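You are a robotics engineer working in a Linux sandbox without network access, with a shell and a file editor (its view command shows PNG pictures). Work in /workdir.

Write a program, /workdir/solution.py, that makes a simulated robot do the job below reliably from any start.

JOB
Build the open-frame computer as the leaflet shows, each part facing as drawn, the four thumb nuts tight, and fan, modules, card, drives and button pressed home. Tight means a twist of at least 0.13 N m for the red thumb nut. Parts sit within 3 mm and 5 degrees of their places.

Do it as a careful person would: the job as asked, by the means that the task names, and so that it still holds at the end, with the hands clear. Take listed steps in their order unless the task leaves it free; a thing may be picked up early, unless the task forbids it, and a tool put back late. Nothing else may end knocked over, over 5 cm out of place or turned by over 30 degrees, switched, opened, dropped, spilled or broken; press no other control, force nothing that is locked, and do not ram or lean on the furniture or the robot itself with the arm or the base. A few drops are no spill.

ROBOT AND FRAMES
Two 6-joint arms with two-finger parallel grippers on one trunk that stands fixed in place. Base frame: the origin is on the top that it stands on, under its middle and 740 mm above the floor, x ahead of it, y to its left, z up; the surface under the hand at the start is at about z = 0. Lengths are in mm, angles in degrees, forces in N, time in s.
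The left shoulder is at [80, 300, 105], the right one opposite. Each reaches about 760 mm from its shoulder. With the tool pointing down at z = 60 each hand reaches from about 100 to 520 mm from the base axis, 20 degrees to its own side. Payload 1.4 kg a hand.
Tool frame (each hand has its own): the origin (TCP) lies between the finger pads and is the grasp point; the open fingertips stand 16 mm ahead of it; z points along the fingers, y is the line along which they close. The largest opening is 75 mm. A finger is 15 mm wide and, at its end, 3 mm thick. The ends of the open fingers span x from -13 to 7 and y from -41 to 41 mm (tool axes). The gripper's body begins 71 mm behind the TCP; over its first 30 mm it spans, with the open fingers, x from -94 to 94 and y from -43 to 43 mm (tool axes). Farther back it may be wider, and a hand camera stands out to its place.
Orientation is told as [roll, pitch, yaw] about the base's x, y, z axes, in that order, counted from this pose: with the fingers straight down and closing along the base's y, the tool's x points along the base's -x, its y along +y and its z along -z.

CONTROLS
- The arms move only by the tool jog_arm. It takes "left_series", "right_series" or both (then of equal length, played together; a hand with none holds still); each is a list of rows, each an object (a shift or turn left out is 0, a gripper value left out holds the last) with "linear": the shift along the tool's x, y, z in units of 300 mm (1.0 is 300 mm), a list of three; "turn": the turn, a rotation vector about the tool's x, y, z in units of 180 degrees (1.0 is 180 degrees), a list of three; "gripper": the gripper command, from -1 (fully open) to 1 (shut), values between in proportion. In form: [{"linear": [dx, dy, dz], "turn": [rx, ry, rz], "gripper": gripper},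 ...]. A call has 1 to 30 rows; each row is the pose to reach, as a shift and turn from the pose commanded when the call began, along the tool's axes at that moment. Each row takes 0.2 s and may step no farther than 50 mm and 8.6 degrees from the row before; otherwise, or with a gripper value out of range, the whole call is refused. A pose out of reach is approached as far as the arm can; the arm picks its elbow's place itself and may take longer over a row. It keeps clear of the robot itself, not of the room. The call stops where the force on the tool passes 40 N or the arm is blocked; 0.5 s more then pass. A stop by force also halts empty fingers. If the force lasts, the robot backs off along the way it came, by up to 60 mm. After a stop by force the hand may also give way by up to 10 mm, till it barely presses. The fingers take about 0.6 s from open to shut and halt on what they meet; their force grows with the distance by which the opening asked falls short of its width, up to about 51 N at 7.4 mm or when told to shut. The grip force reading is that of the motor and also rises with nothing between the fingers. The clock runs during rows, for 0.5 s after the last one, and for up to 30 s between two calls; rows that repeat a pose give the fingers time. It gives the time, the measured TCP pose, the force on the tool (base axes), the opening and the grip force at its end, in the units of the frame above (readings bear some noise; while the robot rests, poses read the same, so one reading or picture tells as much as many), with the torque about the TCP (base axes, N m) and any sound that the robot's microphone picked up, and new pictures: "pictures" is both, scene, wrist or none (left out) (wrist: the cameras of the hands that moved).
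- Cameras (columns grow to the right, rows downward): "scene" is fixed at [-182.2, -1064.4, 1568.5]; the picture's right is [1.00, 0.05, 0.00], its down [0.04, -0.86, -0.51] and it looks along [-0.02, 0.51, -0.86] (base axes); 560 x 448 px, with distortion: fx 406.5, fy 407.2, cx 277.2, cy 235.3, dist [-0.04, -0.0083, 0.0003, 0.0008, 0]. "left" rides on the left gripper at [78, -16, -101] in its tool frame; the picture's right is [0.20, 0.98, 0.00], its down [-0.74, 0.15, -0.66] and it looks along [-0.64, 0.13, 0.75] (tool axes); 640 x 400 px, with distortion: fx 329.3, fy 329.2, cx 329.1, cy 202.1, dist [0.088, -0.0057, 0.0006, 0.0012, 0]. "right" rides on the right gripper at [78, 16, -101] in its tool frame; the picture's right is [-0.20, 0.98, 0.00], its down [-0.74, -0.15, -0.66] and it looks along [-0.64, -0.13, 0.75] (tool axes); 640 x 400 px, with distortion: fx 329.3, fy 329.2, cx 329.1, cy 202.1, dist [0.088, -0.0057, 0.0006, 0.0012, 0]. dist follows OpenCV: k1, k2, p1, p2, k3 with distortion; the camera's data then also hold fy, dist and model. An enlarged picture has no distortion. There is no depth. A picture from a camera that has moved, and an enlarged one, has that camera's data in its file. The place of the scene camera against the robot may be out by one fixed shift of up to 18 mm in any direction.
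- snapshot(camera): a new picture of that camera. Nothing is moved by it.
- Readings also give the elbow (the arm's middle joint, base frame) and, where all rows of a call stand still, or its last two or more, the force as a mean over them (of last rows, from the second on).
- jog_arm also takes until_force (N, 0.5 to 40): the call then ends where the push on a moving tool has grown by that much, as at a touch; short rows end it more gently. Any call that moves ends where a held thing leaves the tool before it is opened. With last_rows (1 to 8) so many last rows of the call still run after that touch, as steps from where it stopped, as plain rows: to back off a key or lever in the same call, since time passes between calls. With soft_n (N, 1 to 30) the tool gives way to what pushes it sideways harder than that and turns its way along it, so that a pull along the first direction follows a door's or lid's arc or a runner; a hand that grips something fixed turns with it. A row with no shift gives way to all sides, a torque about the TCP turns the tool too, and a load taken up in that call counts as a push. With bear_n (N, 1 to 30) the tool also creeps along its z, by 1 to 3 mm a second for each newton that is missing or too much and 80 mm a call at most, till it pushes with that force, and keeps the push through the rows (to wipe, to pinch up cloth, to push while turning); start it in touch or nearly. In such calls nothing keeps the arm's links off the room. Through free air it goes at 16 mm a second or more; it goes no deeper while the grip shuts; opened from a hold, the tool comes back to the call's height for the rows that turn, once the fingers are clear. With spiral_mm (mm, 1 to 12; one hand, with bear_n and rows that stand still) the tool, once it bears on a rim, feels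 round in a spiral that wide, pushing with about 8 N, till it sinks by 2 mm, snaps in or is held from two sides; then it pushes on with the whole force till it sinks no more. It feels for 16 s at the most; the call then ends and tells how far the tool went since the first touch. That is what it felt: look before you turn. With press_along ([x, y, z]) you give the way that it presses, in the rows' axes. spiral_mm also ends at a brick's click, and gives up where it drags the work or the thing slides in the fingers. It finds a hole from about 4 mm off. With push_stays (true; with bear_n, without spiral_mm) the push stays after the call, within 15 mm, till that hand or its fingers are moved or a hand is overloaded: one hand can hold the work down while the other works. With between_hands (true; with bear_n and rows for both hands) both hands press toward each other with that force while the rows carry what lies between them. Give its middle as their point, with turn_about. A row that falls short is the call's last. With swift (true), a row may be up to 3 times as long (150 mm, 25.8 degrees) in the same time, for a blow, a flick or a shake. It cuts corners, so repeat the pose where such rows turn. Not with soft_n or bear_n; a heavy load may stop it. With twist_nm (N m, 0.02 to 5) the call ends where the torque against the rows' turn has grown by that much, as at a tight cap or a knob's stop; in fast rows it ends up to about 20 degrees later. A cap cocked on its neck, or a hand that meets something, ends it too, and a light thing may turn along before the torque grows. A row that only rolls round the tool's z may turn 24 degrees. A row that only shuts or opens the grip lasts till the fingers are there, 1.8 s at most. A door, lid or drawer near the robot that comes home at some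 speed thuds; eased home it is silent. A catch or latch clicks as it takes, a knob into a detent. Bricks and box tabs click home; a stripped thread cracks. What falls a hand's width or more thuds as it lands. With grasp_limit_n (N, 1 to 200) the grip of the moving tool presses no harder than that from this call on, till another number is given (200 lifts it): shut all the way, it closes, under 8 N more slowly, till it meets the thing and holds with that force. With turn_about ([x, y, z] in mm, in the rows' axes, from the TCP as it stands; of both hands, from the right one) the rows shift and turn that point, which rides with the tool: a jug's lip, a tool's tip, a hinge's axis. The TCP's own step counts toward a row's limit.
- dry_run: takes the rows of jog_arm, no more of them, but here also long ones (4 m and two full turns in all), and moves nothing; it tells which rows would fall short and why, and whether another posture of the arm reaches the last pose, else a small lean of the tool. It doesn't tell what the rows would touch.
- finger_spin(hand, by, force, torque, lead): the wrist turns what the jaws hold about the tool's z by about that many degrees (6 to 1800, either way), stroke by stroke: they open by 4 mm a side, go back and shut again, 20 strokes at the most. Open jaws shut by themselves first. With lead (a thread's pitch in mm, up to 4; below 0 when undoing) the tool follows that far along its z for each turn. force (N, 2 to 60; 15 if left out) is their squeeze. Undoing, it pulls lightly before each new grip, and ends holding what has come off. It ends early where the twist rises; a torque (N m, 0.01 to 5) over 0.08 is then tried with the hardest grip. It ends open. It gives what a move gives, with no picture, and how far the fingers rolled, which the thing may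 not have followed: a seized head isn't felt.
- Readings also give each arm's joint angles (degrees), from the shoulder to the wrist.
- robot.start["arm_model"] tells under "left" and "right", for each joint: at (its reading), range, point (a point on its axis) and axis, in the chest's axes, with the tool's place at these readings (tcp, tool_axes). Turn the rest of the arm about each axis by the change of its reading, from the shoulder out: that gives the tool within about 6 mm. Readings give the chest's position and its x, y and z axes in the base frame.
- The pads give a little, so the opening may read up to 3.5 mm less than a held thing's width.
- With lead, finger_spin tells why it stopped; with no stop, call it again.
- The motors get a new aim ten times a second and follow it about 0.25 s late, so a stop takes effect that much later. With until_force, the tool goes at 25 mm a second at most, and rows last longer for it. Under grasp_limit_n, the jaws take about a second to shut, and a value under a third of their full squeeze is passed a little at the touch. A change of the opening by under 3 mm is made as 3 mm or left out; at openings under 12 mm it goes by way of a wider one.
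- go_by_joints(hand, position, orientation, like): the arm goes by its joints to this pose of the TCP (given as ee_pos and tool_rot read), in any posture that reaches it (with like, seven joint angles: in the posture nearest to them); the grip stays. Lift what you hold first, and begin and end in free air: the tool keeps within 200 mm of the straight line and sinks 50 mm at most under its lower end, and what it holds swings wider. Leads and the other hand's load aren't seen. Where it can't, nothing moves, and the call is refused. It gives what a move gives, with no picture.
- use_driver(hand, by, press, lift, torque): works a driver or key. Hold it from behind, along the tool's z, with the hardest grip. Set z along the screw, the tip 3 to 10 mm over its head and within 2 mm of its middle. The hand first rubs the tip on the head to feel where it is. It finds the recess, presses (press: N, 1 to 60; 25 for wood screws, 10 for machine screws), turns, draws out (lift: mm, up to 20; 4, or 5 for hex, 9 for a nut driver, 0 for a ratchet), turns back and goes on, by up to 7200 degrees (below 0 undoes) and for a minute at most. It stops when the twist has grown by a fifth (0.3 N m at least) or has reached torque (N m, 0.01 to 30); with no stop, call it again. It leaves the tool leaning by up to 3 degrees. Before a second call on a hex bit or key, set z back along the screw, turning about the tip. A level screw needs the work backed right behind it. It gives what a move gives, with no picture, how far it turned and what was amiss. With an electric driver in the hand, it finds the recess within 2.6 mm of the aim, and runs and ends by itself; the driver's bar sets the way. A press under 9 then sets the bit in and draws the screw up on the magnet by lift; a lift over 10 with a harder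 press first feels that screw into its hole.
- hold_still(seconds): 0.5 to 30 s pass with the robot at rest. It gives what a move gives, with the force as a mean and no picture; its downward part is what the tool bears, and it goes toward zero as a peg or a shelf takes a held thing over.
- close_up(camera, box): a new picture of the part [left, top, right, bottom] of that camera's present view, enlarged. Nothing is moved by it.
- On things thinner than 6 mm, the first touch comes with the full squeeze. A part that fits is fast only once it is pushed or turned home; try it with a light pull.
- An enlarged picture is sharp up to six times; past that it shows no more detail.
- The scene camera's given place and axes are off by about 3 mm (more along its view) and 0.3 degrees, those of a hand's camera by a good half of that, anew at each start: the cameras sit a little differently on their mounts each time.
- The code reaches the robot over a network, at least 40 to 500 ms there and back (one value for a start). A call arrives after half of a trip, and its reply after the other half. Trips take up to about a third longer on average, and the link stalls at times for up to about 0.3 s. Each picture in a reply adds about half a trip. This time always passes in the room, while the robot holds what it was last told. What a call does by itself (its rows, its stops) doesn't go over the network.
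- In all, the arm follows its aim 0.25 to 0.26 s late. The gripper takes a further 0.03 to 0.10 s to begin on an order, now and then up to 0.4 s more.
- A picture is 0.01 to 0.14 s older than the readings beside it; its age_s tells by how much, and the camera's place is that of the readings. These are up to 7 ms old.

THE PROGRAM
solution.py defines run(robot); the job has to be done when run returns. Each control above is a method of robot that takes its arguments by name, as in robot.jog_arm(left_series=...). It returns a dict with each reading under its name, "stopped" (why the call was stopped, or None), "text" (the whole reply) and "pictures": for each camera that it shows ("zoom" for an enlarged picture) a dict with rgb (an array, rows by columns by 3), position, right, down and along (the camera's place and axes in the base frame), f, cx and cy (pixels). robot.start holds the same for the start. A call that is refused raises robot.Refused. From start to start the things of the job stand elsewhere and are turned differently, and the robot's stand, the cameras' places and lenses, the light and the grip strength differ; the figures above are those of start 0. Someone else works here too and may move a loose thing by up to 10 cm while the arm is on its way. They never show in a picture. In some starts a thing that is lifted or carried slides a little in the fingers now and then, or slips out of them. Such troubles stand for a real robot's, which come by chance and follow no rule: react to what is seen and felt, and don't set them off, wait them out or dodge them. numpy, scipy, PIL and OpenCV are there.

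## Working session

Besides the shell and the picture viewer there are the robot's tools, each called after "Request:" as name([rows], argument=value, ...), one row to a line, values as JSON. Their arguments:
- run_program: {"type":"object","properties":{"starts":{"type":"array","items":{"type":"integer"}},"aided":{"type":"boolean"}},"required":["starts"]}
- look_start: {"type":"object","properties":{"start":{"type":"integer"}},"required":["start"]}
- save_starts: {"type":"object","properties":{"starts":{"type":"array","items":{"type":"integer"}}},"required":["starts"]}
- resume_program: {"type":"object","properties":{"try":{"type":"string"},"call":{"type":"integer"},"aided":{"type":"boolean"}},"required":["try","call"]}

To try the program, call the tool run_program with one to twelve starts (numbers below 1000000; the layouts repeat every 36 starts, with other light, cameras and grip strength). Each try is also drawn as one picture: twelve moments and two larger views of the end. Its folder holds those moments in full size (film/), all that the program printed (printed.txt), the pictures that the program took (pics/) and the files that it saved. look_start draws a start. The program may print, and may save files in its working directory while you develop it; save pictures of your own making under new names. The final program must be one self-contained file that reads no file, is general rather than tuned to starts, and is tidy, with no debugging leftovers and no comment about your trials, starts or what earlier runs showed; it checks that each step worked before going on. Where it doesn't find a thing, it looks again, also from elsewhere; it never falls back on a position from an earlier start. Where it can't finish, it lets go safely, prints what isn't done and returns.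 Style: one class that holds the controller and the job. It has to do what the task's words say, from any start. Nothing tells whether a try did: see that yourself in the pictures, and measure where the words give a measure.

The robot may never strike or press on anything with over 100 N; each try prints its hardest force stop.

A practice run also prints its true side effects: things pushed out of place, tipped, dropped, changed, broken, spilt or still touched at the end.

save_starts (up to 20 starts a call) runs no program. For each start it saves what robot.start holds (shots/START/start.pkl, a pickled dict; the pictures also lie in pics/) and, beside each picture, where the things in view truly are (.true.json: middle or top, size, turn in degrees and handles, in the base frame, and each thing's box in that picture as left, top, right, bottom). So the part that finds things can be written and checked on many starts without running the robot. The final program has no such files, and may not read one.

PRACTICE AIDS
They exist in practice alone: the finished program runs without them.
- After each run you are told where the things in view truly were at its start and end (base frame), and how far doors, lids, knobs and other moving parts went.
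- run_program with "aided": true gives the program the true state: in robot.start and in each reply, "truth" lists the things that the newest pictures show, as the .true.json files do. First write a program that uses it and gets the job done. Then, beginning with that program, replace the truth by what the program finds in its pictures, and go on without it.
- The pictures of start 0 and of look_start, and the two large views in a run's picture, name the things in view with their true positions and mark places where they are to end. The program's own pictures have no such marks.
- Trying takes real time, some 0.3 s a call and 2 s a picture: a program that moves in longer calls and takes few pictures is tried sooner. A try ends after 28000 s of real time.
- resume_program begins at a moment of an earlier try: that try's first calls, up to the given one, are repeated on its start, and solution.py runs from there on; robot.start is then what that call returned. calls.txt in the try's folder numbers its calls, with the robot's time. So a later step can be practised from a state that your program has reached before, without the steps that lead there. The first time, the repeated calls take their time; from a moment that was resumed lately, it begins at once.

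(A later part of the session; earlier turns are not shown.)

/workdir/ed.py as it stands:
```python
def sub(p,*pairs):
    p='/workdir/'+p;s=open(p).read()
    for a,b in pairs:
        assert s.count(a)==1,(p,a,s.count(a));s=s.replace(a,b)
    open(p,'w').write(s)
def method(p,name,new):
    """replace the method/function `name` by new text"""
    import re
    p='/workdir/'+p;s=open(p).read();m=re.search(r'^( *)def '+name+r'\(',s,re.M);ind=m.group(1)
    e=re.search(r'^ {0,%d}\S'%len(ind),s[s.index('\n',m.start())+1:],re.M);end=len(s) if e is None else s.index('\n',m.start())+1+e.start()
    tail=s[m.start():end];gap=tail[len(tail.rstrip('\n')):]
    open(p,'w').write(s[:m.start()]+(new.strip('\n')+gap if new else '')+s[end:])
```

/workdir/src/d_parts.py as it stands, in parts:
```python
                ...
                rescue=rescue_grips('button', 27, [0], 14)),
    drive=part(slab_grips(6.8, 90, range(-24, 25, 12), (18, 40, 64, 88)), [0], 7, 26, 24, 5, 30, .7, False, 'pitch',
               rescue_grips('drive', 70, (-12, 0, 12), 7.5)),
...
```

Request:
run_program(starts=[86,125,126,127,130,131], aided=true)

```text
start 86: the program ran to its end; ended at 2978 s after 1724 calls; force stops 0; side effects: none; picture: runs/052_start86/film.png
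truly, at the start (base frame, mm): open frame middle [300.0, -124.0, 23.0], turned -16.0 degrees; green motherboard middle [280.0, 140.0, 36.0], turned -92.0 degrees; white spacer middle [519.0, -491.0, 8.0], turned 45.0 degrees; white spacer middle [371.0, -367.0, 8.0], turned 149.0 degrees; heat sink middle [379.0, -505.0, 18.0], turned -70.0 degrees; red thumb nut middle [456.0, -297.0, 10.0], turned 120.0 degrees; red thumb nut middle [438.0, -368.0, 10.0], turned 68.0 degrees; ram module middle [518.0, 127.0, 21.0], turned -57.0 degrees; ram module middle [549.0, 148.0, 21.0], turned -57.0 degrees; graphics card middle [311.0, -639.0, 42.0], turned -90.0 degrees; solid-state drive middle [363.0, 315.0, 54.0], turned -115.0 degrees; solid-state drive middle [380.0, 351.0, 54.0], turned -115.0 degrees; drive stand middle [371.0, 333.0, 11.0], turned -115.0 degrees; chip stand middle [300.0, -371.0, 7.0], turned -96.0 degrees; computer leaflet middle [625.0, -222.0, 133.0], turned -90.0 degrees; module stand middle [533.0, 138.0, 5.0], turned -57.0 degrees
truly, at the end (base frame, mm): open frame middle [299.0, -124.0, 23.0], turned -16.0 degrees; green motherboard middle [249.0, -111.0, 48.0], turned -16.0 degrees; white spacer middle [318.0, -210.0, 24.0], turned 49.0 degrees; white spacer middle [359.0, -61.0, 24.0], turned -90.0 degrees; heat sink middle [271.0, -109.0, 59.0], turned -16.0 degrees; red thumb nut middle [219.0, -94.0, 58.0], turned 160.0 degrees; red thumb nut middle [137.0, -159.0, 44.0], turned 174.0 degrees; red thumb nut middle [360.0, -61.0, 44.0], turned 151.0 degrees; red thumb nut middle [325.0, -124.0, 58.0], turned -56.0 degrees; heat sink fan middle [271.0, -109.0, 79.0], turned 164.0 degrees; ram module middle [253.0, -155.0, 51.0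], turned -16.0 degrees; ram module middle [247.0, -175.0, 51.0], turned -16.0 degrees; graphics card middle [185.0, -81.0, 72.0], turned -16.0 degrees; solid-state drive middle [399.0, -111.0, 66.0], turned -16.0 degrees; solid-state drive middle [437.0, -121.0, 66.0], turned -15.0 degrees; start button middle [393.0, -208.0, 30.0], turned -59.0 degrees

start 125: the program ran to its end; ended at 2738 s after 1661 calls; force stops 0; side effects: none; picture: runs/052_start125/film.png
truly, at the start (base frame, mm): open frame middle [335.0, 245.0, 23.0], turned -86.0 degrees; green motherboard middle [309.0, 550.0, 36.0], turned -90.0 degrees; cpu chip middle [279.0, -4.0, 16.0], turned -69.0 degrees; heat sink middle [485.0, -80.0, 18.0], turned -148.0 degrees; red thumb nut middle [458.0, -233.0, 10.0], turned 174.0 degrees; red thumb nut middle [396.0, -350.0, 10.0], turned 116.0 degrees; heat sink fan middle [85.0, 626.0, 8.0], turned -82.0 degrees; ram module middle [468.0, 553.0, 21.0], turned -95.0 degrees; ram module middle [506.0, 550.0, 21.0], turned -95.0 degrees; graphics card middle [312.0, -228.0, 42.0], turned -91.0 degrees; solid-state drive middle [354.0, 741.0, 54.0], turned -72.0 degrees; solid-state drive middle [342.0, 779.0, 54.0], turned -72.0 degrees; start button middle [147.0, 177.0, 12.0], turned -83.0 degrees; card stand middle [315.0, -229.0, 8.0], turned -91.0 degrees; computer leaflet middle [603.0, 245.0, 133.0], turned -90.0 degrees; module stand middle [487.0, 551.0, 5.0], turned -95.0 degrees
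truly, at the end (base frame, mm): open frame middle [335.0, 245.0, 23.0], turned -86.0 degrees; green motherboard middle [332.0, 296.0, 48.0], turned -86.0 degrees; white spacer middle [414.0, 208.0, 24.0], turned 90.0 degrees; white spacer middle [260.0, 198.0, 24.0], turned 98.0 degrees; cpu chip middle [341.0, 275.0, 39.0], turned -86.0 degrees; heat sink middle [342.0, 275.0, 59.0], turned -87.0 degrees; red thumb nut middle [345.0, 220.0, 58.0], turned 136.0 degrees; red thumb nut middle [415.0, 208.0, 44.0], turned 58.0 degrees; heat sink fan middle [342.0, 275.0, 79.0], turned -177.0 degrees; ram module middle [271.0, 276.0, 51.0], turned -86.0 degrees; ram module middle [291.0, 277.0, 51.0], turned -86.0 degrees; graphics card middle [338.0, 366.0, 72.0], turned -86.0 degrees; solid-state drive middle [381.0, 155.0, 66.0], turned -86.0 degrees; solid-state drive middle [384.0, 115.0, 66.0], turned -86.0 degrees; start button middle [288.0, 129.0, 30.0], turned -101.0 degrees; motherboard rest middle [309.0, 550.0, 10.0], turned -90.0 degrees

start 126: the program ran to its end; ended at 2461 s after 1539 calls; force stops 0; side effects: none; picture: runs/052_start126/film.png
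truly, at the start (base frame, mm): open frame middle [310.0, -45.0, 23.0], turned -92.0 degrees; green motherboard middle [286.0, 256.0, 36.0], turned -88.0 degrees; white spacer middle [469.0, -325.0, 8.0], turned 53.0 degrees; white spacer middle [374.0, -461.0, 8.0], turned 85.0 degrees; cpu chip middle [388.0, -273.0, 16.0], turned -54.0 degrees; red thumb nut middle [429.0, -445.0, 10.0], turned -129.0 degrees; red thumb nut middle [536.0, -320.0, 10.0], turned 28.0 degrees; heat sink fan middle [549.0, 385.0, 8.0], turned 19.0 degrees; ram module middle [444.0, 238.0, 21.0], turned -87.0 degrees; ram module middle [482.0, 240.0, 21.0], turned -87.0 degrees; graphics card middle [341.0, -525.0, 42.0], turned -94.0 degrees; solid-state drive middle [312.0, 421.0, 54.0], turned -108.0 degrees; solid-state drive middle [324.0, 459.0, 54.0], turned -108.0 degrees; chip stand middle [388.0, -273.0, 7.0], turned -54.0 degrees; module stand middle [463.0, 239.0, 5.0], turned -87.0 degrees; drive stand middle [318.0, 440.0, 11.0], turned -108.0 degrees
truly, at the end (base frame, mm): open frame middle [310.0, -45.0, 23.0], turned -92.0 degrees; green motherboard middle [312.0, 7.0, 48.0], turned -92.0 degrees; white spacer middle [231.0, -85.0, 24.0], turned 9.0 degrees; white spacer middle [385.0, -90.0, 24.0], turned -105.0 degrees; heat sink middle [318.0, -16.0, 59.0], turned 88.0 degrees; red thumb nut middle [386.0, -90.0, 44.0], turned -143.0 degrees; red thumb nut middle [317.0, -70.0, 58.0], turned 163.0 degrees; heat sink fan middle [318.0, -16.0, 79.0], turned -93.0 degrees; ram module middle [249.0, -7.0, 51.0], turned -92.0 degrees; ram module middle [269.0, -7.0, 51.0], turned -92.0 degrees; graphics card middle [325.0, 76.0, 72.0], turned -92.0 degrees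; solid-state drive middle [345.0, -180.0, 66.0], turned -92.0 degrees; solid-state drive middle [347.0, -140.0, 66.0], turned -92.0 degrees; drive stand middle [321.0, 439.0, 11.0], turned -107.0 degrees; card stand middle [346.0, -528.0, 8.0], turned -94.0 degrees; motherboard rest middle [286.0, 256.0, 10.0], turned -88.0 degrees

start 127: the program ran to its end; ended at 2831 s after 1690 calls; force stops 0; side effects: none; picture: runs/052_start127/film.png
truly, at the start (base frame, mm): open frame middle [315.0, -47.0, 23.0], turned -88.0 degrees; green motherboard middle [303.0, 249.0, 36.0], turned -92.0 degrees; white spacer middle [200.0, -492.0, 8.0], turned 22.0 degrees; white spacer middle [382.0, -629.0, 8.0], turned 89.0 degrees; cpu chip middle [362.0, -308.0, 16.0], turned -125.0 degrees; heat sink middle [430.0, -410.0, 18.0], turned 16.0 degrees; red thumb nut middle [297.0, -425.0, 10.0], turned -92.0 degrees; red thumb nut middle [292.0, -380.0, 10.0], turned 55.0 degrees; red thumb nut middle [442.0, -510.0, 10.0], turned -20.0 degrees; heat sink fan middle [134.0, 137.0, 8.0], turned -171.0 degrees; ram module middle [534.0, 221.0, 21.0], turned -76.0 degrees; ram module middle [571.0, 229.0, 21.0], turned -76.0 degrees; graphics card middle [310.0, -529.0, 42.0], turned -90.0 degrees; solid-state drive middle [381.0, 411.0, 54.0], turned -82.0 degrees; solid-state drive middle [375.0, 451.0, 54.0], turned -82.0 degrees; start button middle [127.0, -141.0, 12.0], turned 105.0 degrees
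truly, at the end (base frame, mm): open frame middle [315.0, -47.0, 23.0], turned -88.0 degrees; green motherboard middle [312.0, 5.0, 48.0], turned -88.0 degrees; white spacer middle [393.0, -86.0, 24.0], turned 164.0 degrees; heat sink middle [320.0, -17.0, 59.0], turned 92.0 degrees; red thumb nut middle [393.0, -86.0, 44.0], turned -167.0 degrees; heat sink fan middle [320.0, -17.0, 79.0], turned -178.0 degrees; ram module middle [250.0, -13.0, 51.0], turned -88.0 degrees; ram module middle [270.0, -12.0, 51.0], turned -88.0 degrees; graphics card middle [320.0, 75.0, 72.0], turned -88.0 degrees; solid-state drive middle [360.0, -178.0, 66.0], turned -88.0 degrees; solid-state drive middle [358.0, -139.0, 66.0], turned -88.0 degrees; start button middle [264.0, -162.0, 30.0], turned 71.0 degrees; card stand middle [314.0, -531.0, 8.0], turned -90.0 degrees; drive stand middle [389.0, 439.0, 11.0], turned -81.0 degrees; chip stand middle [361.0, -308.0, 7.0], turned -125.0 degrees; motherboard rest middle [303.0, 260.0, 10.0], turned -91.0 degrees

start 130: the program ran to its end; ended at 2615 s after 1703 calls; force stops 0; side effects: none; picture: runs/052_start130/film.png
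truly, at the start (base frame, mm): open frame middle [322.0, 157.0, 23.0], turned -90.0 degrees; green motherboard middle [304.0, 451.0, 36.0], turned -93.0 degrees; cpu chip middle [373.0, -69.0, 16.0], turned -98.0 degrees; heat sink middle [476.0, -227.0, 18.0], turned 166.0 degrees; heat sink fan middle [386.0, 642.0, 8.0], turned 84.0 degrees; ram module middle [455.0, 432.0, 21.0], turned -94.0 degrees; ram module middle [492.0, 430.0, 21.0], turned -94.0 degrees; graphics card middle [424.0, -333.0, 42.0], turned -79.0 degrees; solid-state drive middle [273.0, 622.0, 54.0], turned -111.0 degrees; solid-state drive middle [287.0, 659.0, 54.0], turned -111.0 degrees; start button middle [438.0, -104.0, 12.0], turned 87.0 degrees; card stand middle [427.0, -333.0, 8.0], turned -79.0 degrees; module stand middle [473.0, 431.0, 5.0], turned -94.0 degrees; chip stand middle [373.0, -69.0, 7.0], turned -98.0 degrees; computer leaflet middle [632.0, 110.0, 133.0], turned -90.0 degrees; drive stand middle [280.0, 640.0, 11.0], turned -111.0 degrees
truly, at the end (base frame, mm): open frame middle [322.0, 157.0, 23.0], turned -90.0 degrees; green motherboard middle [322.0, 210.0, 48.0], turned -90.0 degrees; cpu chip middle [330.0, 188.0, 39.0], turned -90.0 degrees; heat sink middle [330.0, 187.0, 59.0], turned -90.0 degrees; red thumb nut middle [399.0, 115.0, 44.0], turned -108.0 degrees; red thumb nut middle [329.0, 133.0, 58.0], turned -15.0 degrees; heat sink fan middle [330.0, 187.0, 79.0], turned 0.0 degrees; ram module middle [260.0, 194.0, 51.0], turned -90.0 degrees; ram module middle [280.0, 194.0, 51.0], turned -90.0 degrees; graphics card middle [333.0, 279.0, 72.0], turned -90.0 degrees; solid-state drive middle [362.0, 64.0, 66.0], turned -90.0 degrees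; solid-state drive middle [362.0, 24.0, 66.0], turned -90.0 degrees; motherboard rest middle [304.0, 451.0, 10.0], turned -93.0 degrees; drive stand middle [281.0, 642.0, 11.0], turned -110.0 degrees; card stand middle [430.0, -334.0, 8.0], turned -79.0 degrees; module stand middle [476.0, 433.0, 5.0], turned -94.0 degrees

start 131: the program ran to its end; ended at 2893 s after 1709 calls; force stops 0; side effects: none; picture: runs/052_start131/film.png
truly, at the start (base frame, mm): open frame middle [331.0, -147.0, 23.0], turned -92.0 degrees; green motherboard middle [273.0, 143.0, 36.0], turned -89.0 degrees; white spacer middle [392.0, -355.0, 8.0], turned 112.0 degrees; white spacer middle [500.0, -277.0, 8.0], turned 86.0 degrees; cpu chip middle [302.0, -368.0, 16.0], turned -118.0 degrees; heat sink middle [500.0, -461.0, 18.0], turned -174.0 degrees; red thumb nut middle [442.0, -394.0, 10.0], turned -87.0 degrees; heat sink fan middle [253.0, 383.0, 8.0], turned 62.0 degrees; ram module middle [424.0, 132.0, 21.0], turned -76.0 degrees; ram module middle [461.0, 142.0, 21.0], turned -76.0 degrees; graphics card middle [202.0, -659.0, 42.0], turned -126.0 degrees; solid-state drive middle [453.0, 293.0, 54.0], turned -87.0 degrees; solid-state drive middle [450.0, 336.0, 54.0], turned -87.0 degrees; start button middle [397.0, -404.0, 12.0], turned -176.0 degrees; drive stand middle [451.0, 313.0, 11.0], turned -87.0 degrees; chip stand middle [302.0, -368.0, 7.0], turned -118.0 degrees
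truly, at the end (base frame, mm): open frame middle [332.0, -146.0, 23.0], turned -92.0 degrees; green motherboard middle [334.0, -94.0, 48.0], turned -93.0 degrees; white spacer middle [253.0, -185.0, 24.0], turned -16.0 degrees; heat sink middle [341.0, -118.0, 59.0], turned -93.0 degrees; red thumb nut middle [339.0, -172.0, 58.0], turned -101.0 degrees; red thumb nut middle [344.0, -62.0, 58.0], turned 134.0 degrees; red thumb nut middle [407.0, -191.0, 44.0], turned -51.0 degrees; heat sink fan middle [341.0, -118.0, 79.0], turned -2.0 degrees; ram module middle [272.0, -108.0, 51.0], turned -93.0 degrees; ram module middle [292.0, -108.0, 51.0], turned -93.0 degrees; graphics card middle [349.0, -25.0, 72.0], turned -92.0 degrees; solid-state drive middle [368.0, -241.0, 66.0], turned -92.0 degrees; solid-state drive middle [366.0, -281.0, 66.0], turned -92.0 degrees; start button middle [272.0, -257.0, 30.0], turned -137.0 degrees; chip stand middle [301.0, -368.0, 7.0], turned -118.0 degrees; card stand middle [204.0, -662.0, 8.0], turned -126.0 degrees
/workdir/dev/core.py:1950: UserWarning: Gimbal lock detected. Setting third angle to zero since it is not possible to uniquely determine all angles.
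  self.note('way', way, thing)
```

```bash
cd /workdir; cat summ.py; python summ.py 052; for d in runs/052_*; do echo $d; grep -v "^\s*$" $d/printed.txt | tail -n 12 | cut -c1-160; done
```

```text
import sys,glob,re
for d in sorted(glob.glob('/workdir/runs/'+sys.argv[1]+'*')):
    L=open(d+'/log.txt').read().split('\n');out=[];last=0;tr=[]
    for l in L:
        m=re.match(r'\[(\d+) (\d+)s (\d+)r\] (.*)',l)
        if m:
            n=int(m[1]);w=m[4].split()
            if w[0]=='CHECKPOINT': out.append(f'{w[1][:3]}{n-last}'+('{'+','.join(tr)+'}' if tr else ''));last=n;tr=[]
            elif w[0]=='GAVE': tr.append('GAVEUP')
            elif w[0]=='REFOUND': tr.append('refound')
            elif w[0]=='WAY':
                h=''.join(x[0] for x in re.findall(r"\('(left|right)'",l))+('T' if re.search(r'\] \[[-\d. ]+\]$',l) else '')
                if len(h)>1: tr.append(h)
            elif w[0]=='times': out.append(f'| {m[3]}r')
        elif re.match(r'\w+( hand)?: ',l): tr.append(l.split(': ',1)[1].replace('it ','')[:22])
        elif 'STOP' in l: tr.append('STOP:'+re.sub(r'.*hand\): ','',l)[4:16])
        elif 'Traceback' in l: tr.append('CRASH')
    s=' '.join(out)+str(tr or '')
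    s=re.sub(r'([^,{}]+)(,\1)+(?=[,}])',lambda m:m[1]+'*%d'%(m[0].count(',')+1),s)
    print(d.split('start')[1],s)
125 sur148 spa60 spa46 spa52 spa42 boa66 nut169 nut136 chi46 sin52 nut185{rT} nut148 fan75 mod46 mod67 car130{rlrl} but45 dri70 dri70 | 2392r
126 sur148 spa55 spa55 spa48 spa47 boa60 nut146 nut144 chi46 sin76{is not where was seen} nut150 nut141 fan48 mod55 mod58 car52 but56 dri82 dri64{STOP:arm was bloc} | 2204r
127 sur148 spa47 spa49 spa52 spa49 boa101{STOP:held thing l,slipped out of the fin} nut169 nut144 chi45 sin48 nut150 nut149 fan45 mod72 mod45 car50 but46 dri71{STOP:arm was bloc} dri206 | 2542r
130 sur148 spa64 spa62 spa52 spa54 boa66 nut156 nut157 chi51 sin66 nut166 nut158 fan58 mod59 mod59 car126{rlrl} but54 dri72 dri68 | 2344r
131 sur148 spa39 spa52 spa45 spa63 boa66 nut149 nut202{is not where was seen} chi49 sin60 nut158 nut133 fan66 mod54 mod45 car62 but56 dri132{lrlr} dri122{lrlr} | 2501r
86 sur148 spa62 spa46 spa45 spa60 boa46 nut179{is not where was seen} nut147 chi46 sin50 nut140 nut141 fan52{STOP:arm was bloc} mod42{STOP:arm was bloc} mod41{STOP:arm was bloc} car181{does not snap in} but51 dri125{lrl,STOP:arm was bloc} dri114{lrl,STOP:arm was bloc} | 2600r
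runs/052_start125
runs/052_start126
runs/052_start127
runs/052_start130
runs/052_start131
/workdir/dev/core.py:1950: UserWarning: Gimbal lock detected. Setting third angle to zero since it is not possible to uniquely determine all angles.
  self.note('way', way, thing)
runs/052_start86
```

```bash
cd /workdir && grep -n "CHECKPOINT" runs/052_start86/log.txt | sed -n 15,17p | cut -c1-80; awk '/CHECKPOINT module/{c++} c>=2' runs/052_start86/log.txt | awk '/CHECKPOINT card/{exit} {print}' | cut -c1-210 | head -60
```

```text
170:[1245 2193s 1899r] CHECKPOINT module
199:[1426 2506s 2233r] CHECKPOINT card
209:[1477 2586s 2301r] CHECKPOINT button
[1245 2193s 1899r] CHECKPOINT module
[1245 2193s 1899r] WAY card [ 301. -647.  -90.] 1.6 [('right', 100, [0, 0, 58, 90, -20, 0])] 
[1262 2224s 1910r]     poised [ 0.1 -0.2 -0.6  0.1 -0.1 -0. ] w 35.9 v333
[1263 2225s 1910r]     shut [-0.  -0.2 -0.6  0.1 -0.1 -0. ] w 17.8 v333
[1267 2229s 1914r]     stand [0.83 0.66] [ 303.1 -648.    26.9  -90.3   -0.6    0.5] 
[1293 2280s 1981r]   settled card [ 0.58  1.71 16.77  0.39 -0.31 -0.01] F [-0.2, -0.2, -2.8] w 17.8 v347
[1296 2282s 1988r]   dipped card [-0.38  0.45  6.09 -2.22  0.64  0.05] F [-1.3, -2.5, 0.3] w 17.8 v349
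[1300 2293s 2003r]   down card [-0.43  0.17  1.94 -3.29  0.81  0.02] F [-0.9, -1.5, -0.3] w 17.8 v351
[1328 2340s 2066r]   settled card [ 0.53  2.22 16.97  1.78 -0.54  0.16] F [0.3, 0.0, -2.6] w 17.8 v363
[1331 2342s 2073r]   dipped card [-0.56 -0.02  6.31 -0.9   0.28  0.01] F [-2.4, -3.5, 0.9] w 17.8 v365
[1335 2354s 2090r]   down card [-0.36 -0.23  1.31 -2.27  0.63 -0.03] F [0.2, -1.6, -0.8] w 17.8 v367
[1339 2360s 2098r]   released card [-0.44 -0.01  1.53 -1.99  0.52 -0.01] F [-0.9, 0.2, -1.3] w 24.4 v369
[1353 2383s 2108r]     poised [-0.  -0.2 -0.4 -0.2  0.2  0.2] w 24.4 v373
[1354 2385s 2109r]     shut [ 0.6 -0.4 -0.7 -0.2  0.3  0.2] w 17.8 v373
[1354 2385s 2109r]   regrip card [-0.27 -0.08  1.48 -2.2   0.75 -0.12] F [0.8, -0.5, -0.2] w 17.8 v373
card: it does not snap in
[1361 2399s 2118r] WAY card [178. -80. -17.] 1.8 [('left', 109, [0, 0, 58, -90, -20, 0])] 
[1376 2427s 2132r]     poised [-0.1  0.9 -0.9  0.1  0.  -0.3] w 35.9 v378
[1377 2429s 2133r]     shut [ 0.7  1.5 -1.4  0.2  0.1 -0.4] w 17.8 v378
[1397 2456s 2168r]   settled card [ 0.56 -1.63 17.69  0.06 -0.23  0.17] F [0.6, 1.9, -3.1] w 17.8 v385
[1399 2459s 2173r]   dipped card [-0.17 -1.28 10.61  0.81  0.46  0.15] F [-2.1, 5.4, 0.6] w 17.8 v386
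[1401 2464s 2179r]   felt card [-0.13 -1.51 10.65  0.87  0.56  0.15] F [-1.6, 6.0, 0.6] w 17.8 v387
[1403 2469s 2185r]   felt card [-0.12 -1.91 10.62  0.88  0.58  0.13] F [-1.8, 3.6, 1.8] w 17.8 v388
[1418 2490s 2213r]   settled card [ 0.63 -0.99 18.39 -0.04 -0.39 -0.01] F [-1.2, 1.2, -2.0] w 17.8 v394
[1420 2494s 2218r]   dipped card [-0.24  1.37  8.28  1.43  0.54  0.08] F [-1.3, 4.5, -1.1] w 17.8 v395
  KEY 1422 heard snap
[1423 2501s 2228r]   down card [-0.18  1.32  0.5  -0.18 -0.42 -0.14] F [0.0, -3.1, -4.1] w 17.8 v396
[1426 2506s 2233r]   released card [-0.3   1.53  0.65 -0.07 -0.27 -0.15] F [-0.7, 0.3, -1.4] w 24.4 v397
[1426 2506s 2233r] DONE card est [-0.3   1.53  0.65 -0.07 -0.27 -0.15] true [array([ 5.98,  4.66, -0.27,  0.47])] True
```

```bash
cd /workdir && awk '/CHECKPOINT drive/{c++} c>=1' runs/052_start127/log.txt | cut -c1-210 | head -60
```

```text
[1480 2524s 2208r] CHECKPOINT drive
[1480 2524s 2208r] WAY drive [381. 405. -82.] 9.9 [('left', 30, [0, -12, 88, 90, -70, 0])] 
[1499 2560s 2222r]     poised [ 0.1  0.4 -0.7 -0.2  0.6 -0.2] w 21.3 v432
[1500 2561s 2223r]     shut [-0.5  0.3 -0.4 -0.2  0.4 -0. ] w 6.1 v432
[1504 2565s 2226r]     stand [0.   0.43] [386.1 405.4  40.5 -81.4   0.2   1.4] 
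[1538 2616s 2294r]   settled drive [ 1.09  0.35 30.45 -0.48  0.09 -0.13] F [-1.2, 1.9, -1.7] w 6.1 v446
[1541 2618s 2299r]   dipped drive [-0.77  0.77 17.29 -0.48  1.72  0.11] F [-0.6, 4.4, -0.3] w 6.1 v448
[1545 2625s 2309r]   felt drive [-0.2   0.19 15.8   1.03 -0.55  0.28] F [0.0, -4.6, 0.2] w 6.1 v450
[1549 2631s 2317r]   felt drive [-0.61  0.93  8.6   0.88 -0.08  0.42] F [-2.0, 5.0, 2.7] w 6.1 v452
[1553 2637s 2326r]   down drive [-0.55  0.64  8.39  0.97  0.19  0.27] F [-2.2, -0.2, 3.7] w 6.1 v454
[1564 2649s 2348r]   settled drive [ 0.89  0.5  31.78 -0.79 -1.43  0.27] F [-0.4, 3.4, -1.4] w 6.1 v462
[1567 2652s 2354r]   dipped drive [-0.27  0.36 17.16 -1.02  0.1   0.34] F [-0.2, 4.7, 0.4] w 6.1 v464
[1571 2659s 2362r]   felt drive [-0.32  0.26 15.15  1.22 -0.09  0.02] F [0.3, -4.4, -0.1] w 6.1 v466
[1575 2665s 2371r]   felt drive [-0.33  0.63 10.46  0.9  -0.07  0.32] F [-2.2, 1.4, 2.9] w 6.1 v468
[1579 2672s 2379r]   down drive [-0.19  0.25  8.46  1.03 -0.04  0.34] F [-2.5, 0.3, 5.1] w 6.1 v470
[1604 2702s 2422r]   settled drive [ 1.12  0.03 30.61 -0.75  0.11 -0.36] F [0.0, -3.1, 0.0] w 6.1 v482
[1607 2704s 2427r]   dipped drive [-0.07  0.6  21.08 -0.9   1.45 -0.28] F [-0.8, 6.5, -0.2] w 6.1 v484
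[1612 2712s 2437r]   felt drive [-0.63  0.92  9.07  0.71  0.43 -0.07] F [-2.5, 0.7, 4.2] w 6.1 v486
[1616 2718s 2445r]   down drive [-0.28  0.71  8.52  0.76  0.19  0.14] F [-1.3, 0.5, 4.0] w 6.1 v488
[1642 2750s 2485r]   settled drive [ 1.41  0.26 32.65 -0.82 -1.09  0.19] F [0.3, -1.9, -0.3] w 6.1 v500
[1645 2752s 2490r]   dipped drive [-1.05  0.89 18.95 -1.    0.84 -0.01] F [0.5, 4.7, 1.4] w 6.1 v502
[1650 2760s 2501r]   felt drive [ 0.85 -0.39  6.13  0.99  0.03  0.72] F [-1.0, -0.9, 4.4] w 6.1 v504
[1654 2767s 2510r]   down drive [ 0.87 -0.69  6.39  0.4  -0.57 -0.03] F [-0.9, -3.3, -2.2] w 6.1 v506
[1658 2772s 2514r]   released drive [ 0.73 -0.42  8.4   0.32 -0.61  0.5 ] F [0.1, -0.9, -0.4] w 14.1 v508
[1680 2813s 2530r]     poised [ 0.6  0.7 -0.5  0.   0.2  0.2] w 14.1 v514
[1681 2814s 2531r]     shut [ 0.8  1.  -0.6  0.1  0.2 -0. ] w 6.1 v514
[1681 2814s 2531r]   regrip drive [-0.86  0.12  7.84  0.56 -0.59 -0.4 ] F [0.5, 0.7, -0.2] w 6.1 v514
  KEY 1683 heard snap
[1686 2824s 2539r] DONE drive est [-0.03  0.26  0.19 -0.18 -0.61 -0.03] true [array([-7.97,  4.98,  0.08,  0.3 ])] True
[1686 2824s 2539r] CHECKPOINT drive
[1690 2831s 2542r] times {'go_by_joints': 62, 'close_up': 309, 'jog_arm': 1172, 'dry_run': 22, 'snapshot': 77, 'route': 25, 'fit': 266}
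```

```bash
cd /workdir && for k in drive module card; do echo $k; grep -hE "(released|regrip) $k" runs/05*/log.txt runs/04[5-9]*/log.txt | sed -E 's/.*(released|regrip) [a-z]+ \[ *([-0-9.]+) +([-0-9.]+) +([-0-9.]+).*/\1 \4/' | awk '$2>2.5{printf "%s:%s ", substr($1,1,3),$2}'; echo; done; grep -h "down drive" runs/05*/log.txt | sed -E 's/.*down [a-z]+ \[ *([-0-9.]+) +([-0-9.]+) +([-0-9.]+).*/\3/' | tr '\n' ' '
```

```text
drive
rel:8.4 reg:7.84 rel:6.72 reg:8.5 
module

card

0.54 0.65 0.83 -0.04 0.62 0.5 0.73 0.82 0.77 0.74 0.86 0.89 0.96 0.73 0.96 8.39 8.46 8.52 6.39 0.84 0.61 0.6 0.33 0.24 -2.82 
```

```bash
cd /workdir && python final.py && awk 'length>125' dev/final_solution.py | wc -l; awk 'length>120' dev/final_solution.py | wc -l; wc dev/final_solution.py; cat final.py
```

```text
unused: []
undefined: []
2264 lines; 12 over 130; 85 over 120; max 140
38
85
  2263  15889 124639 dev/final_solution.py
"""Makes the single-file solution from src/."""
import glob,re,ast,builtins
s=''
for f in sorted(glob.glob('/workdir/src/[a-y]_*.py')):
    t=open(f).read()
    s=s.rstrip('\n')+('\n\n\n' if s and not t.lstrip('\n').startswith(' ') else '\n\n' if s else '')+t.lstrip('\n')
s=re.sub(r'^ *self\.note\(.*\)\n','',s,flags=re.M)
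s=s.replace("self.snapped, self.aim = False, (thing, goal)","self.snapped = False")
s=s.rstrip('\n')+'\n\n\ndef run(robot):\n    Builder(robot).build()\n'
s=re.sub(r'\n{4,}','\n\n\n',s)
open('/workdir/dev/final_solution.py','w').write(s)
tree=ast.parse(s);names=[n.id for n in ast.walk(tree) if isinstance(n,ast.Name) and isinstance(n.ctx,ast.Load)]+[n.attr for n in ast.walk(tree) if isinstance(n,ast.Attribute) and isinstance(n.ctx,ast.Load)]
defs=[n.name for n in ast.walk(tree) if isinstance(n,ast.FunctionDef)]+[n.id for n in ast.walk(tree) if isinstance(n,ast.Name) and isinstance(n.ctx,ast.Store)]+[a.asname or a.name for n in ast.walk(tree) if isinstance(n,(ast.Import,ast.ImportFrom)) for a in n.names]
args=[a.arg for n in ast.walk(tree) if isinstance(n,ast.arguments) for a in n.args+[x for x in (n.vararg,n.kwarg) if x]]+[n.name for n in ast.walk(tree) if isinstance(n,(ast.ExceptHandler,ast.ClassDef))]
print('unused:',sorted(set(defs)-set(names)-{'_','run','__init__'}))
print('undefined:',sorted({n.id for n in ast.walk(tree) if isinstance(n,ast.Name)}-set(defs)-set(args)-set(dir(builtins))))
L=s.split('\n');print(len(L),'lines;',sum(len(l)>130 for l in L),'over 130;',sum(len(l)>120 for l in L),'over 120; max',max(map(len,L)))
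```

```bash
cd /workdir && python - <<'E'
from ed import *
sub('src/d_parts.py',("[0], 7, 26, 24, 5, 30, .7","[0], 7, 26, 24, 7, 30, .7"))
E
cat src/b_shapes.py
```

```text
# ---------------------------------------------------------------- solid models

COLOURS = dict(wood=(165, 115, 65), pcb=(32, 105, 56), black=(42, 42, 42), hole=(14, 14, 14), blue=(40, 85, 155),
               cream=(215, 205, 180), yellow=(225, 185, 50), plate=(172, 172, 170), white=(215, 212, 200),
               red=(165, 25, 15), purple=(95, 50, 140), orange=(215, 115, 45), green=(65, 160, 70),
               grey=(108, 108, 108), steel=(150, 150, 150), teal=(22, 48, 54))
INK = .03


def prism(outline, z0, z1, colour, weight=1., T=EYE, top=None, circle=None):
    """A convex solid. Its weight tells how much its edges count in a fit."""
    outline = np.array(outline, float)
    return Record(foot=outline, top=outline if top is None else np.array(top, float), z=(z0, z1), colour=colour,
                  weight=weight, T=T, circle=circle, bevel=0.)


def oblong(x0, x1, y0, y1):
    return [(x0, y0), (x1, y0), (x1, y1), (x0, y1)]


def box(x, y, length, width, *rest):
    return prism(oblong(x - length / 2, x + length / 2, y - width / 2, y + width / 2), *rest)


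def rounded(bevel, solid):
    """The box with its edges taken off."""
    solid.bevel = bevel
    return solid


def disc(x, y, r, *rest):
    a = np.arange(16) * np.pi / 8
    return prism(np.c_[x + 1.01 * r * np.cos(a), y + 1.01 * r * np.sin(a)], *rest, circle=(x, y, r))


def ticks(length, step):
    n = max(int(length / step + .4), 1)
    return (np.arange(n)[:, None] + .5) / n


def solid_edges(s, step):
    """For each edge, rows of point, tangent and radius; a radius marks the outline of a cylinder."""
    (z0, z1), runs = s.z, []
    if s.bevel:
        low, high = np.r_[s.foot[0], z0], np.r_[s.foot[2], z1]
        cores = [(low + cut, high - cut) for cut in s.bevel * (1 - np.eye(3))]
        return [run for a, b in cores for run in solid_edges(prism(oblong(a[0], b[0], a[1], b[1]), a[2], b[2], ''), step)]
    levels = [(s.top, z1)] if z1 - z0 < .3 else [(s.foot, z0), (s.top, z1)]

    def line(a, b, radius=0.):
        u = ticks(norm(b - a), step)
        runs.append(np.c_[a + u * (b - a), 0 * u + (b - a) / norm(b - a), 0 * u + radius])

    if s.circle:
        x, y, r = s.circle
        a = ticks(max(6.3 * r, 16 * step), step) * 2 * np.pi
        runs += [np.c_[x + r * np.cos(a), y + r * np.sin(a), z + 0 * a, -np.sin(a), np.cos(a), 0 * a, 0 * a]
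                 for _, z in levels]
        for sign in (-1, 1)[:2 * len(levels) - 2]:
            line(np.r_[x, y, z0], np.r_[x, y, z1], sign * r)
    else:
        for i in range(len(s.foot)):
            for ring, z in levels:
                line(np.r_[ring[i - 1], z], np.r_[ring[i], z])
            if len(levels) > 1:
                line(np.r_[s.foot[i], z0], np.r_[s.top[i], z1])
    return [np.c_[apply(s.T, rows[:, :3]), rows[:, 3:6] @ s.T[:3, :3].T, rows[:, 6]] for rows in runs]


def shape(solids, step=.8):
    """Prepares solids for ray casting (planes), for fitting (edge points) and for planning (boxes)."""
    planes, edges, corners, boxes = [], [np.zeros((0, 10))], [], []
    for k, s in enumerate(solids):
        foot, top = np.insert(s.foot, 2, s.z[0], 1), np.insert(s.top, 2, s.z[1], 1)
        n = np.cross(np.roll(foot, -1, 0) - foot, top - foot)
        n = np.r_[n / norm(n)[:, None], [[0, 0, 1], [0, 0, -1]]]
        d = (n * np.r_[foot, top[:1], foot[:1]]).sum(1)
        if s.bevel:
            a, b = np.nonzero(np.triu(np.abs(n @ n.T) < .5))
            n, d = np.r_[n, (n[a] + n[b]) / 2 ** .5], np.r_[d, (d[a] + d[b] - s.bevel) / 2 ** .5]
        n = n @ s.T[:3, :3].T
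        planes.append(np.c_[n, d + n @ s.T[:3, 3], np.full(len(n), k)])
        own = np.r_[foot, top]
        corners.append(apply(s.T, own))
        if s.z[1] - s.z[0] > .3:
            boxes.append((s.T @ pose(p=(own.min(0) + own.max(0)) / 2), np.ptp(own, axis=0) / 2))
        for rows in solid_edges(s, step) if s.weight else ():
            edges.append(np.c_[rows, np.tile([k, s.weight, len(edges)], (len(rows), 1))])
    planes, corners = np.concatenate(planes).astype(np.float32), np.concatenate(corners)
    owner = planes[:, 4].astype(int)
    hull = np.concatenate([apply(T, list(itertools.product(*(np.linspace(-h, h, int(h / 9) + 2) for h in half))))
                           for T, half in sorted(boxes, key=lambda b: -np.sort(b[1])[1:].prod())[:3]])
    return Record(normals=planes[:, :3], offsets=planes[:, 3], owner=owner,
                  first=np.searchsorted(owner, np.arange(len(solids))), edges=np.concatenate(edges), hull=hull,
                  names=np.array([s.colour for s in solids]), colours=np.array([COLOURS[s.colour] for s in solids], float),
                  sharp=np.array([not s.bevel for s in solids]), middle=(corners.min(0) + corners.max(0)) / 2,
                  radius=norm(np.ptp(corners, axis=0)) / 2,
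                  box_poses=np.array([b[0] for b in boxes]), box_halves=np.array([b[1] for b in boxes]))


def gripper_shape(width, weight=0.):
    solids = [box(-42, 0, 104, 110, -110, -68, 'black', 0)]
    for sign in (-1, 1):
        rings = [oblong(back, front, *sorted(sign * (width / 2 + np.array([gap, thick]))))
                 for _, back, front, gap, thick in FINGER]
        solids += [prism(rings[k], FINGER[k][0], FINGER[k + 1][0], 'black', weight * (k > 0), top=rings[k + 1])
                   for k in range(4)]
    return shape(solids)


CORNERS = [(-1, -1), (1, 1), (-1, 1), (1, -1)]
HOLES = [(94.3 * a, 77.3 * b) for a, b in CORNERS]
POSTS = [(-33, 8.1), (77.2, 8.1)]
SOCKET = (22.1, 8.1)
SLOTS = [(16, -42), (16, -62)]
CARD_SLOT = (-69.1, 14.1)
BOARD_X = -52
BAYS = [(133.7, 40.3), (93.6, 40.3)]
RING = (113.7, -55)
PLATE_Z = 16.
STUD = 30.


def frame_solids():
    solids = [box(0, 0, 336, 195.4, -5.4, 0, 'plate'), disc(*RING, 19, 0, 16.2, 'black'),
              disc(*RING, 10.6, 16.2, 16.2 + INK, 'hole', .5)]
    for (x, y), top in zip(HOLES, (STUD, STUD, STUD - 4, STUD - 4)):
        solids += [disc(BOARD_X + x, y, 2, 0, top - 2, 'steel'), disc(BOARD_X + x, y, .8, top - 2, top, 'steel', 0)]
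    for x, y in BAYS:
        solids += [box(x, y, 15.6, 78.6, 0, 24.1, 'black'), box(x, y, 10.5, 73.8, 24.1, 24.1 + INK, 'hole', .5)]
    return solids


def board_solids():
    sx, sy = SOCKET
    solids = [box(0, 0, 203, 170, -1.6, 0, 'pcb'), box(sx, sy, 45, 45, 0, 2.9, 'cream'),
              prism([(-9.1, -23), (1.3, -23), (-9.1, -12.6)], 0, INK, 'yellow'),
              box(22.1, 49.9, 64.2, 15.2, 0, 19.8, 'black', .3), box(*CARD_SLOT, 9.1, 91.6, 0, 10, 'blue')]
    for x, y in HOLES:
        solids += [disc(x, y, 5.1, 0, INK, 'white', 2), disc(x, y, 2.65, 0, 2 * INK, 'steel')]
    for x, y in SLOTS:
        solids += [box(x, y, 140.6, 8.5, 0, 7.15, 'black'), box(x, y, 136.1, 4, 7.15, 7.15 + INK, 'hole', .3)]
    for a, b in CORNERS:
        solids += [box(sx + 21 * a, sy + 15.25 * b, 3.2, 7.1, 2.9, 5.5, 'cream', .5),
                   box(sx + 15.25 * a, sy + 21 * b, 7.1, 3.2, 2.9, 5.5, 'cream', .5)]
    for x, y in POSTS:
        solids += [disc(x, y, 4, 0, 11.6, 'steel', 0), disc(x, y, 2, 11.6, 24.5, 'steel', .5),
                   disc(x, y, .8, 24.5, 26.5, 'steel', 0)]
    for k in range(4):
        solids += [disc(-22.1 - 8 * k, 48.2, 3, 0, 7.5, 'steel', 0), disc(-22.1 - 8 * k, 48.2, 2.8, 7.5, 7.5 + INK, 'white', .5)]
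    return solids + [box(x, 74.3, length, 22, 0, height, 'steel', .5)
                     for x, length, height in ((-36.1, 18, 23.7), (-12, 20, 29.7), (14, 20, 29.7), (40.1, 18, 17.7))]


def cut_square(half, cut):
    return [(cut - half, -half), (half, -half), (half, half), (-half, half), (-half, cut - half)]


def sink_solids():
    solids = [box(0, 0, 55.3, 56.1, 4.2, 29.6, 'steel'), box(0, 0, 127.9, 15.9, 3.8, 6.3, 'black', 1.5),
              box(0, 0, 30, 30, 0, 4.2, 'steel', 0)]
    for a in (-1, 1):
        solids += [disc(55 * a, 0, 3, 6.3, 6.3 + INK, 'steel', 2), disc(23.5 * a, 23.5 * a, 2, 29.6, 35, 'steel', .5)]
    return solids


def card_solids():
    solids = [rounded(1.4, box(0, -3.75, 17.8, 142.5, 11.4, 70.5, 'black')), box(0, .5, 1.6, 85, 0, 11.4, 'yellow', 0),
              box(0, -44.2, 12.3, 48.3, 70.5, 70.5 + INK, 'green', 2), box(0, 68.1, 17.8, 1.3, 11.6, 76, 'steel', .5)]
    face = at(8.9, yaw=90, roll=90)
    for y in (-40, 22.5):
        solids += [disc(y, 39.4, 25.25, 0, INK, 'green', 1, face), disc(y, 39.4, 22.6, 0, 2 * INK, 'black', 1, face)]
    return solids


SHAPES = dict(
    frame=shape(frame_solids(), 1.5),
    board=shape(board_solids(), 1.5),
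    spacer=shape([disc(0, 0, 6.5, 0, 16, 'white'), disc(0, 0, 2.5, 16, 16 + INK, 'grey')]),
    nut=shape([disc(0, 0, 8.8, 6.1, 20, 'red'), disc(0, 0, 6.1, 0, 6.1, 'red'), disc(0, 0, 2.3, 20, 20 + INK, 'hole')]),
    button=shape([disc(0, 0, 10.05, 0, 13.1, 'black'), disc(0, 0, 13.5, 13.1, 21.2, 'steel'),
                  disc(0, 0, 9.5, 21.2, 23.2, 'green')]),
    chip=shape([prism(cut_square(18.85, 5.05), 0, 1.5, 'pcb'), prism(cut_square(15.95, 7.9), 1.5, 4.3, 'steel'),
                prism([(-11.05, -11.05), (-.7, -11.05), (-11.05, -.7)], 4.3, 4.3 + INK, 'yellow')]),
    sink=shape(sink_solids()),
    fan=shape([box(0, 0, 56, 56, 0, 15, 'black'), disc(0, 0, 26.3, 15, 15 + INK, 'teal', .5),
               disc(0, 0, 7.5, 15, 15 + 2 * INK, 'white', 0)]
              + [disc(23.6 * a, 23.6 * b, 2.2, 15, 15 + INK, 'hole', 2) for a, b in CORNERS]),
    module=shape([rounded(.45, box(0, 0, 130.3, 6.56, 8.4, 34, 'white')), box(45.2, 0, 29.8, 7.08, 26.2, 34.1, 'purple', 2),
                  box(0, 0, 133, 1.2, 5, 8.4, 'pcb', 0), box(0, 0, 133, 1.3, .3, 5, 'yellow', .3)]),
    card=shape(card_solids()),
    drive=shape([box(0, 0, 6.75, 70, 6, 100, 'blue'), box(0, 27.6, 7.4, 15.4, 94.5, 100.3, 'orange', 2),
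                 box(0, -6, 6.75, 58, 0, 6, 'black', .5), box(0, 61.7, 56.4, 61, 0, INK, 'white', 1, at(3.38, yaw=90, roll=90))]),
    chip_stand=shape([box(0, 0, 48, 48, 0, 3, 'black'), box(0, 0, 26, 26, 3, 14, 'black', 0)]),
    module_stand=shape([box(0, 0, 152, 70, 0, 10.5, 'grey')]),
    card_stand=shape([box(0, 0, 60, 120, 0, 15, 'grey')]),
    drive_stand=shape([box(0, 0, 80, 90, 0, 22, 'grey')]),
    board_stand=shape([box(0, 0, 136, 140, 0, 20, 'grey', 0)]),
    leaflet=shape([box(0, -3, 420, 6, 0, 297, 'white', 1, at(0, -96, 0, roll=-27))], 3),
)
LYING = dict(spacer=[at(-8, 0, 6.5, pitch=90)], nut=[at(-13, 0, 8.8, pitch=90)], button=[at(-17, 0, 13.5, pitch=90)],
             module=[at(0, 17.15 * side, 3.3, roll=90 * side) for side in (1, -1)],
             card=[at(0, -35.25 * side, 8.9, 90, 90 * side) for side in (1, -1)],
             drive=[at(-50 * side, 0, 3.4, pitch=90 * side) for side in (1, -1)])
```

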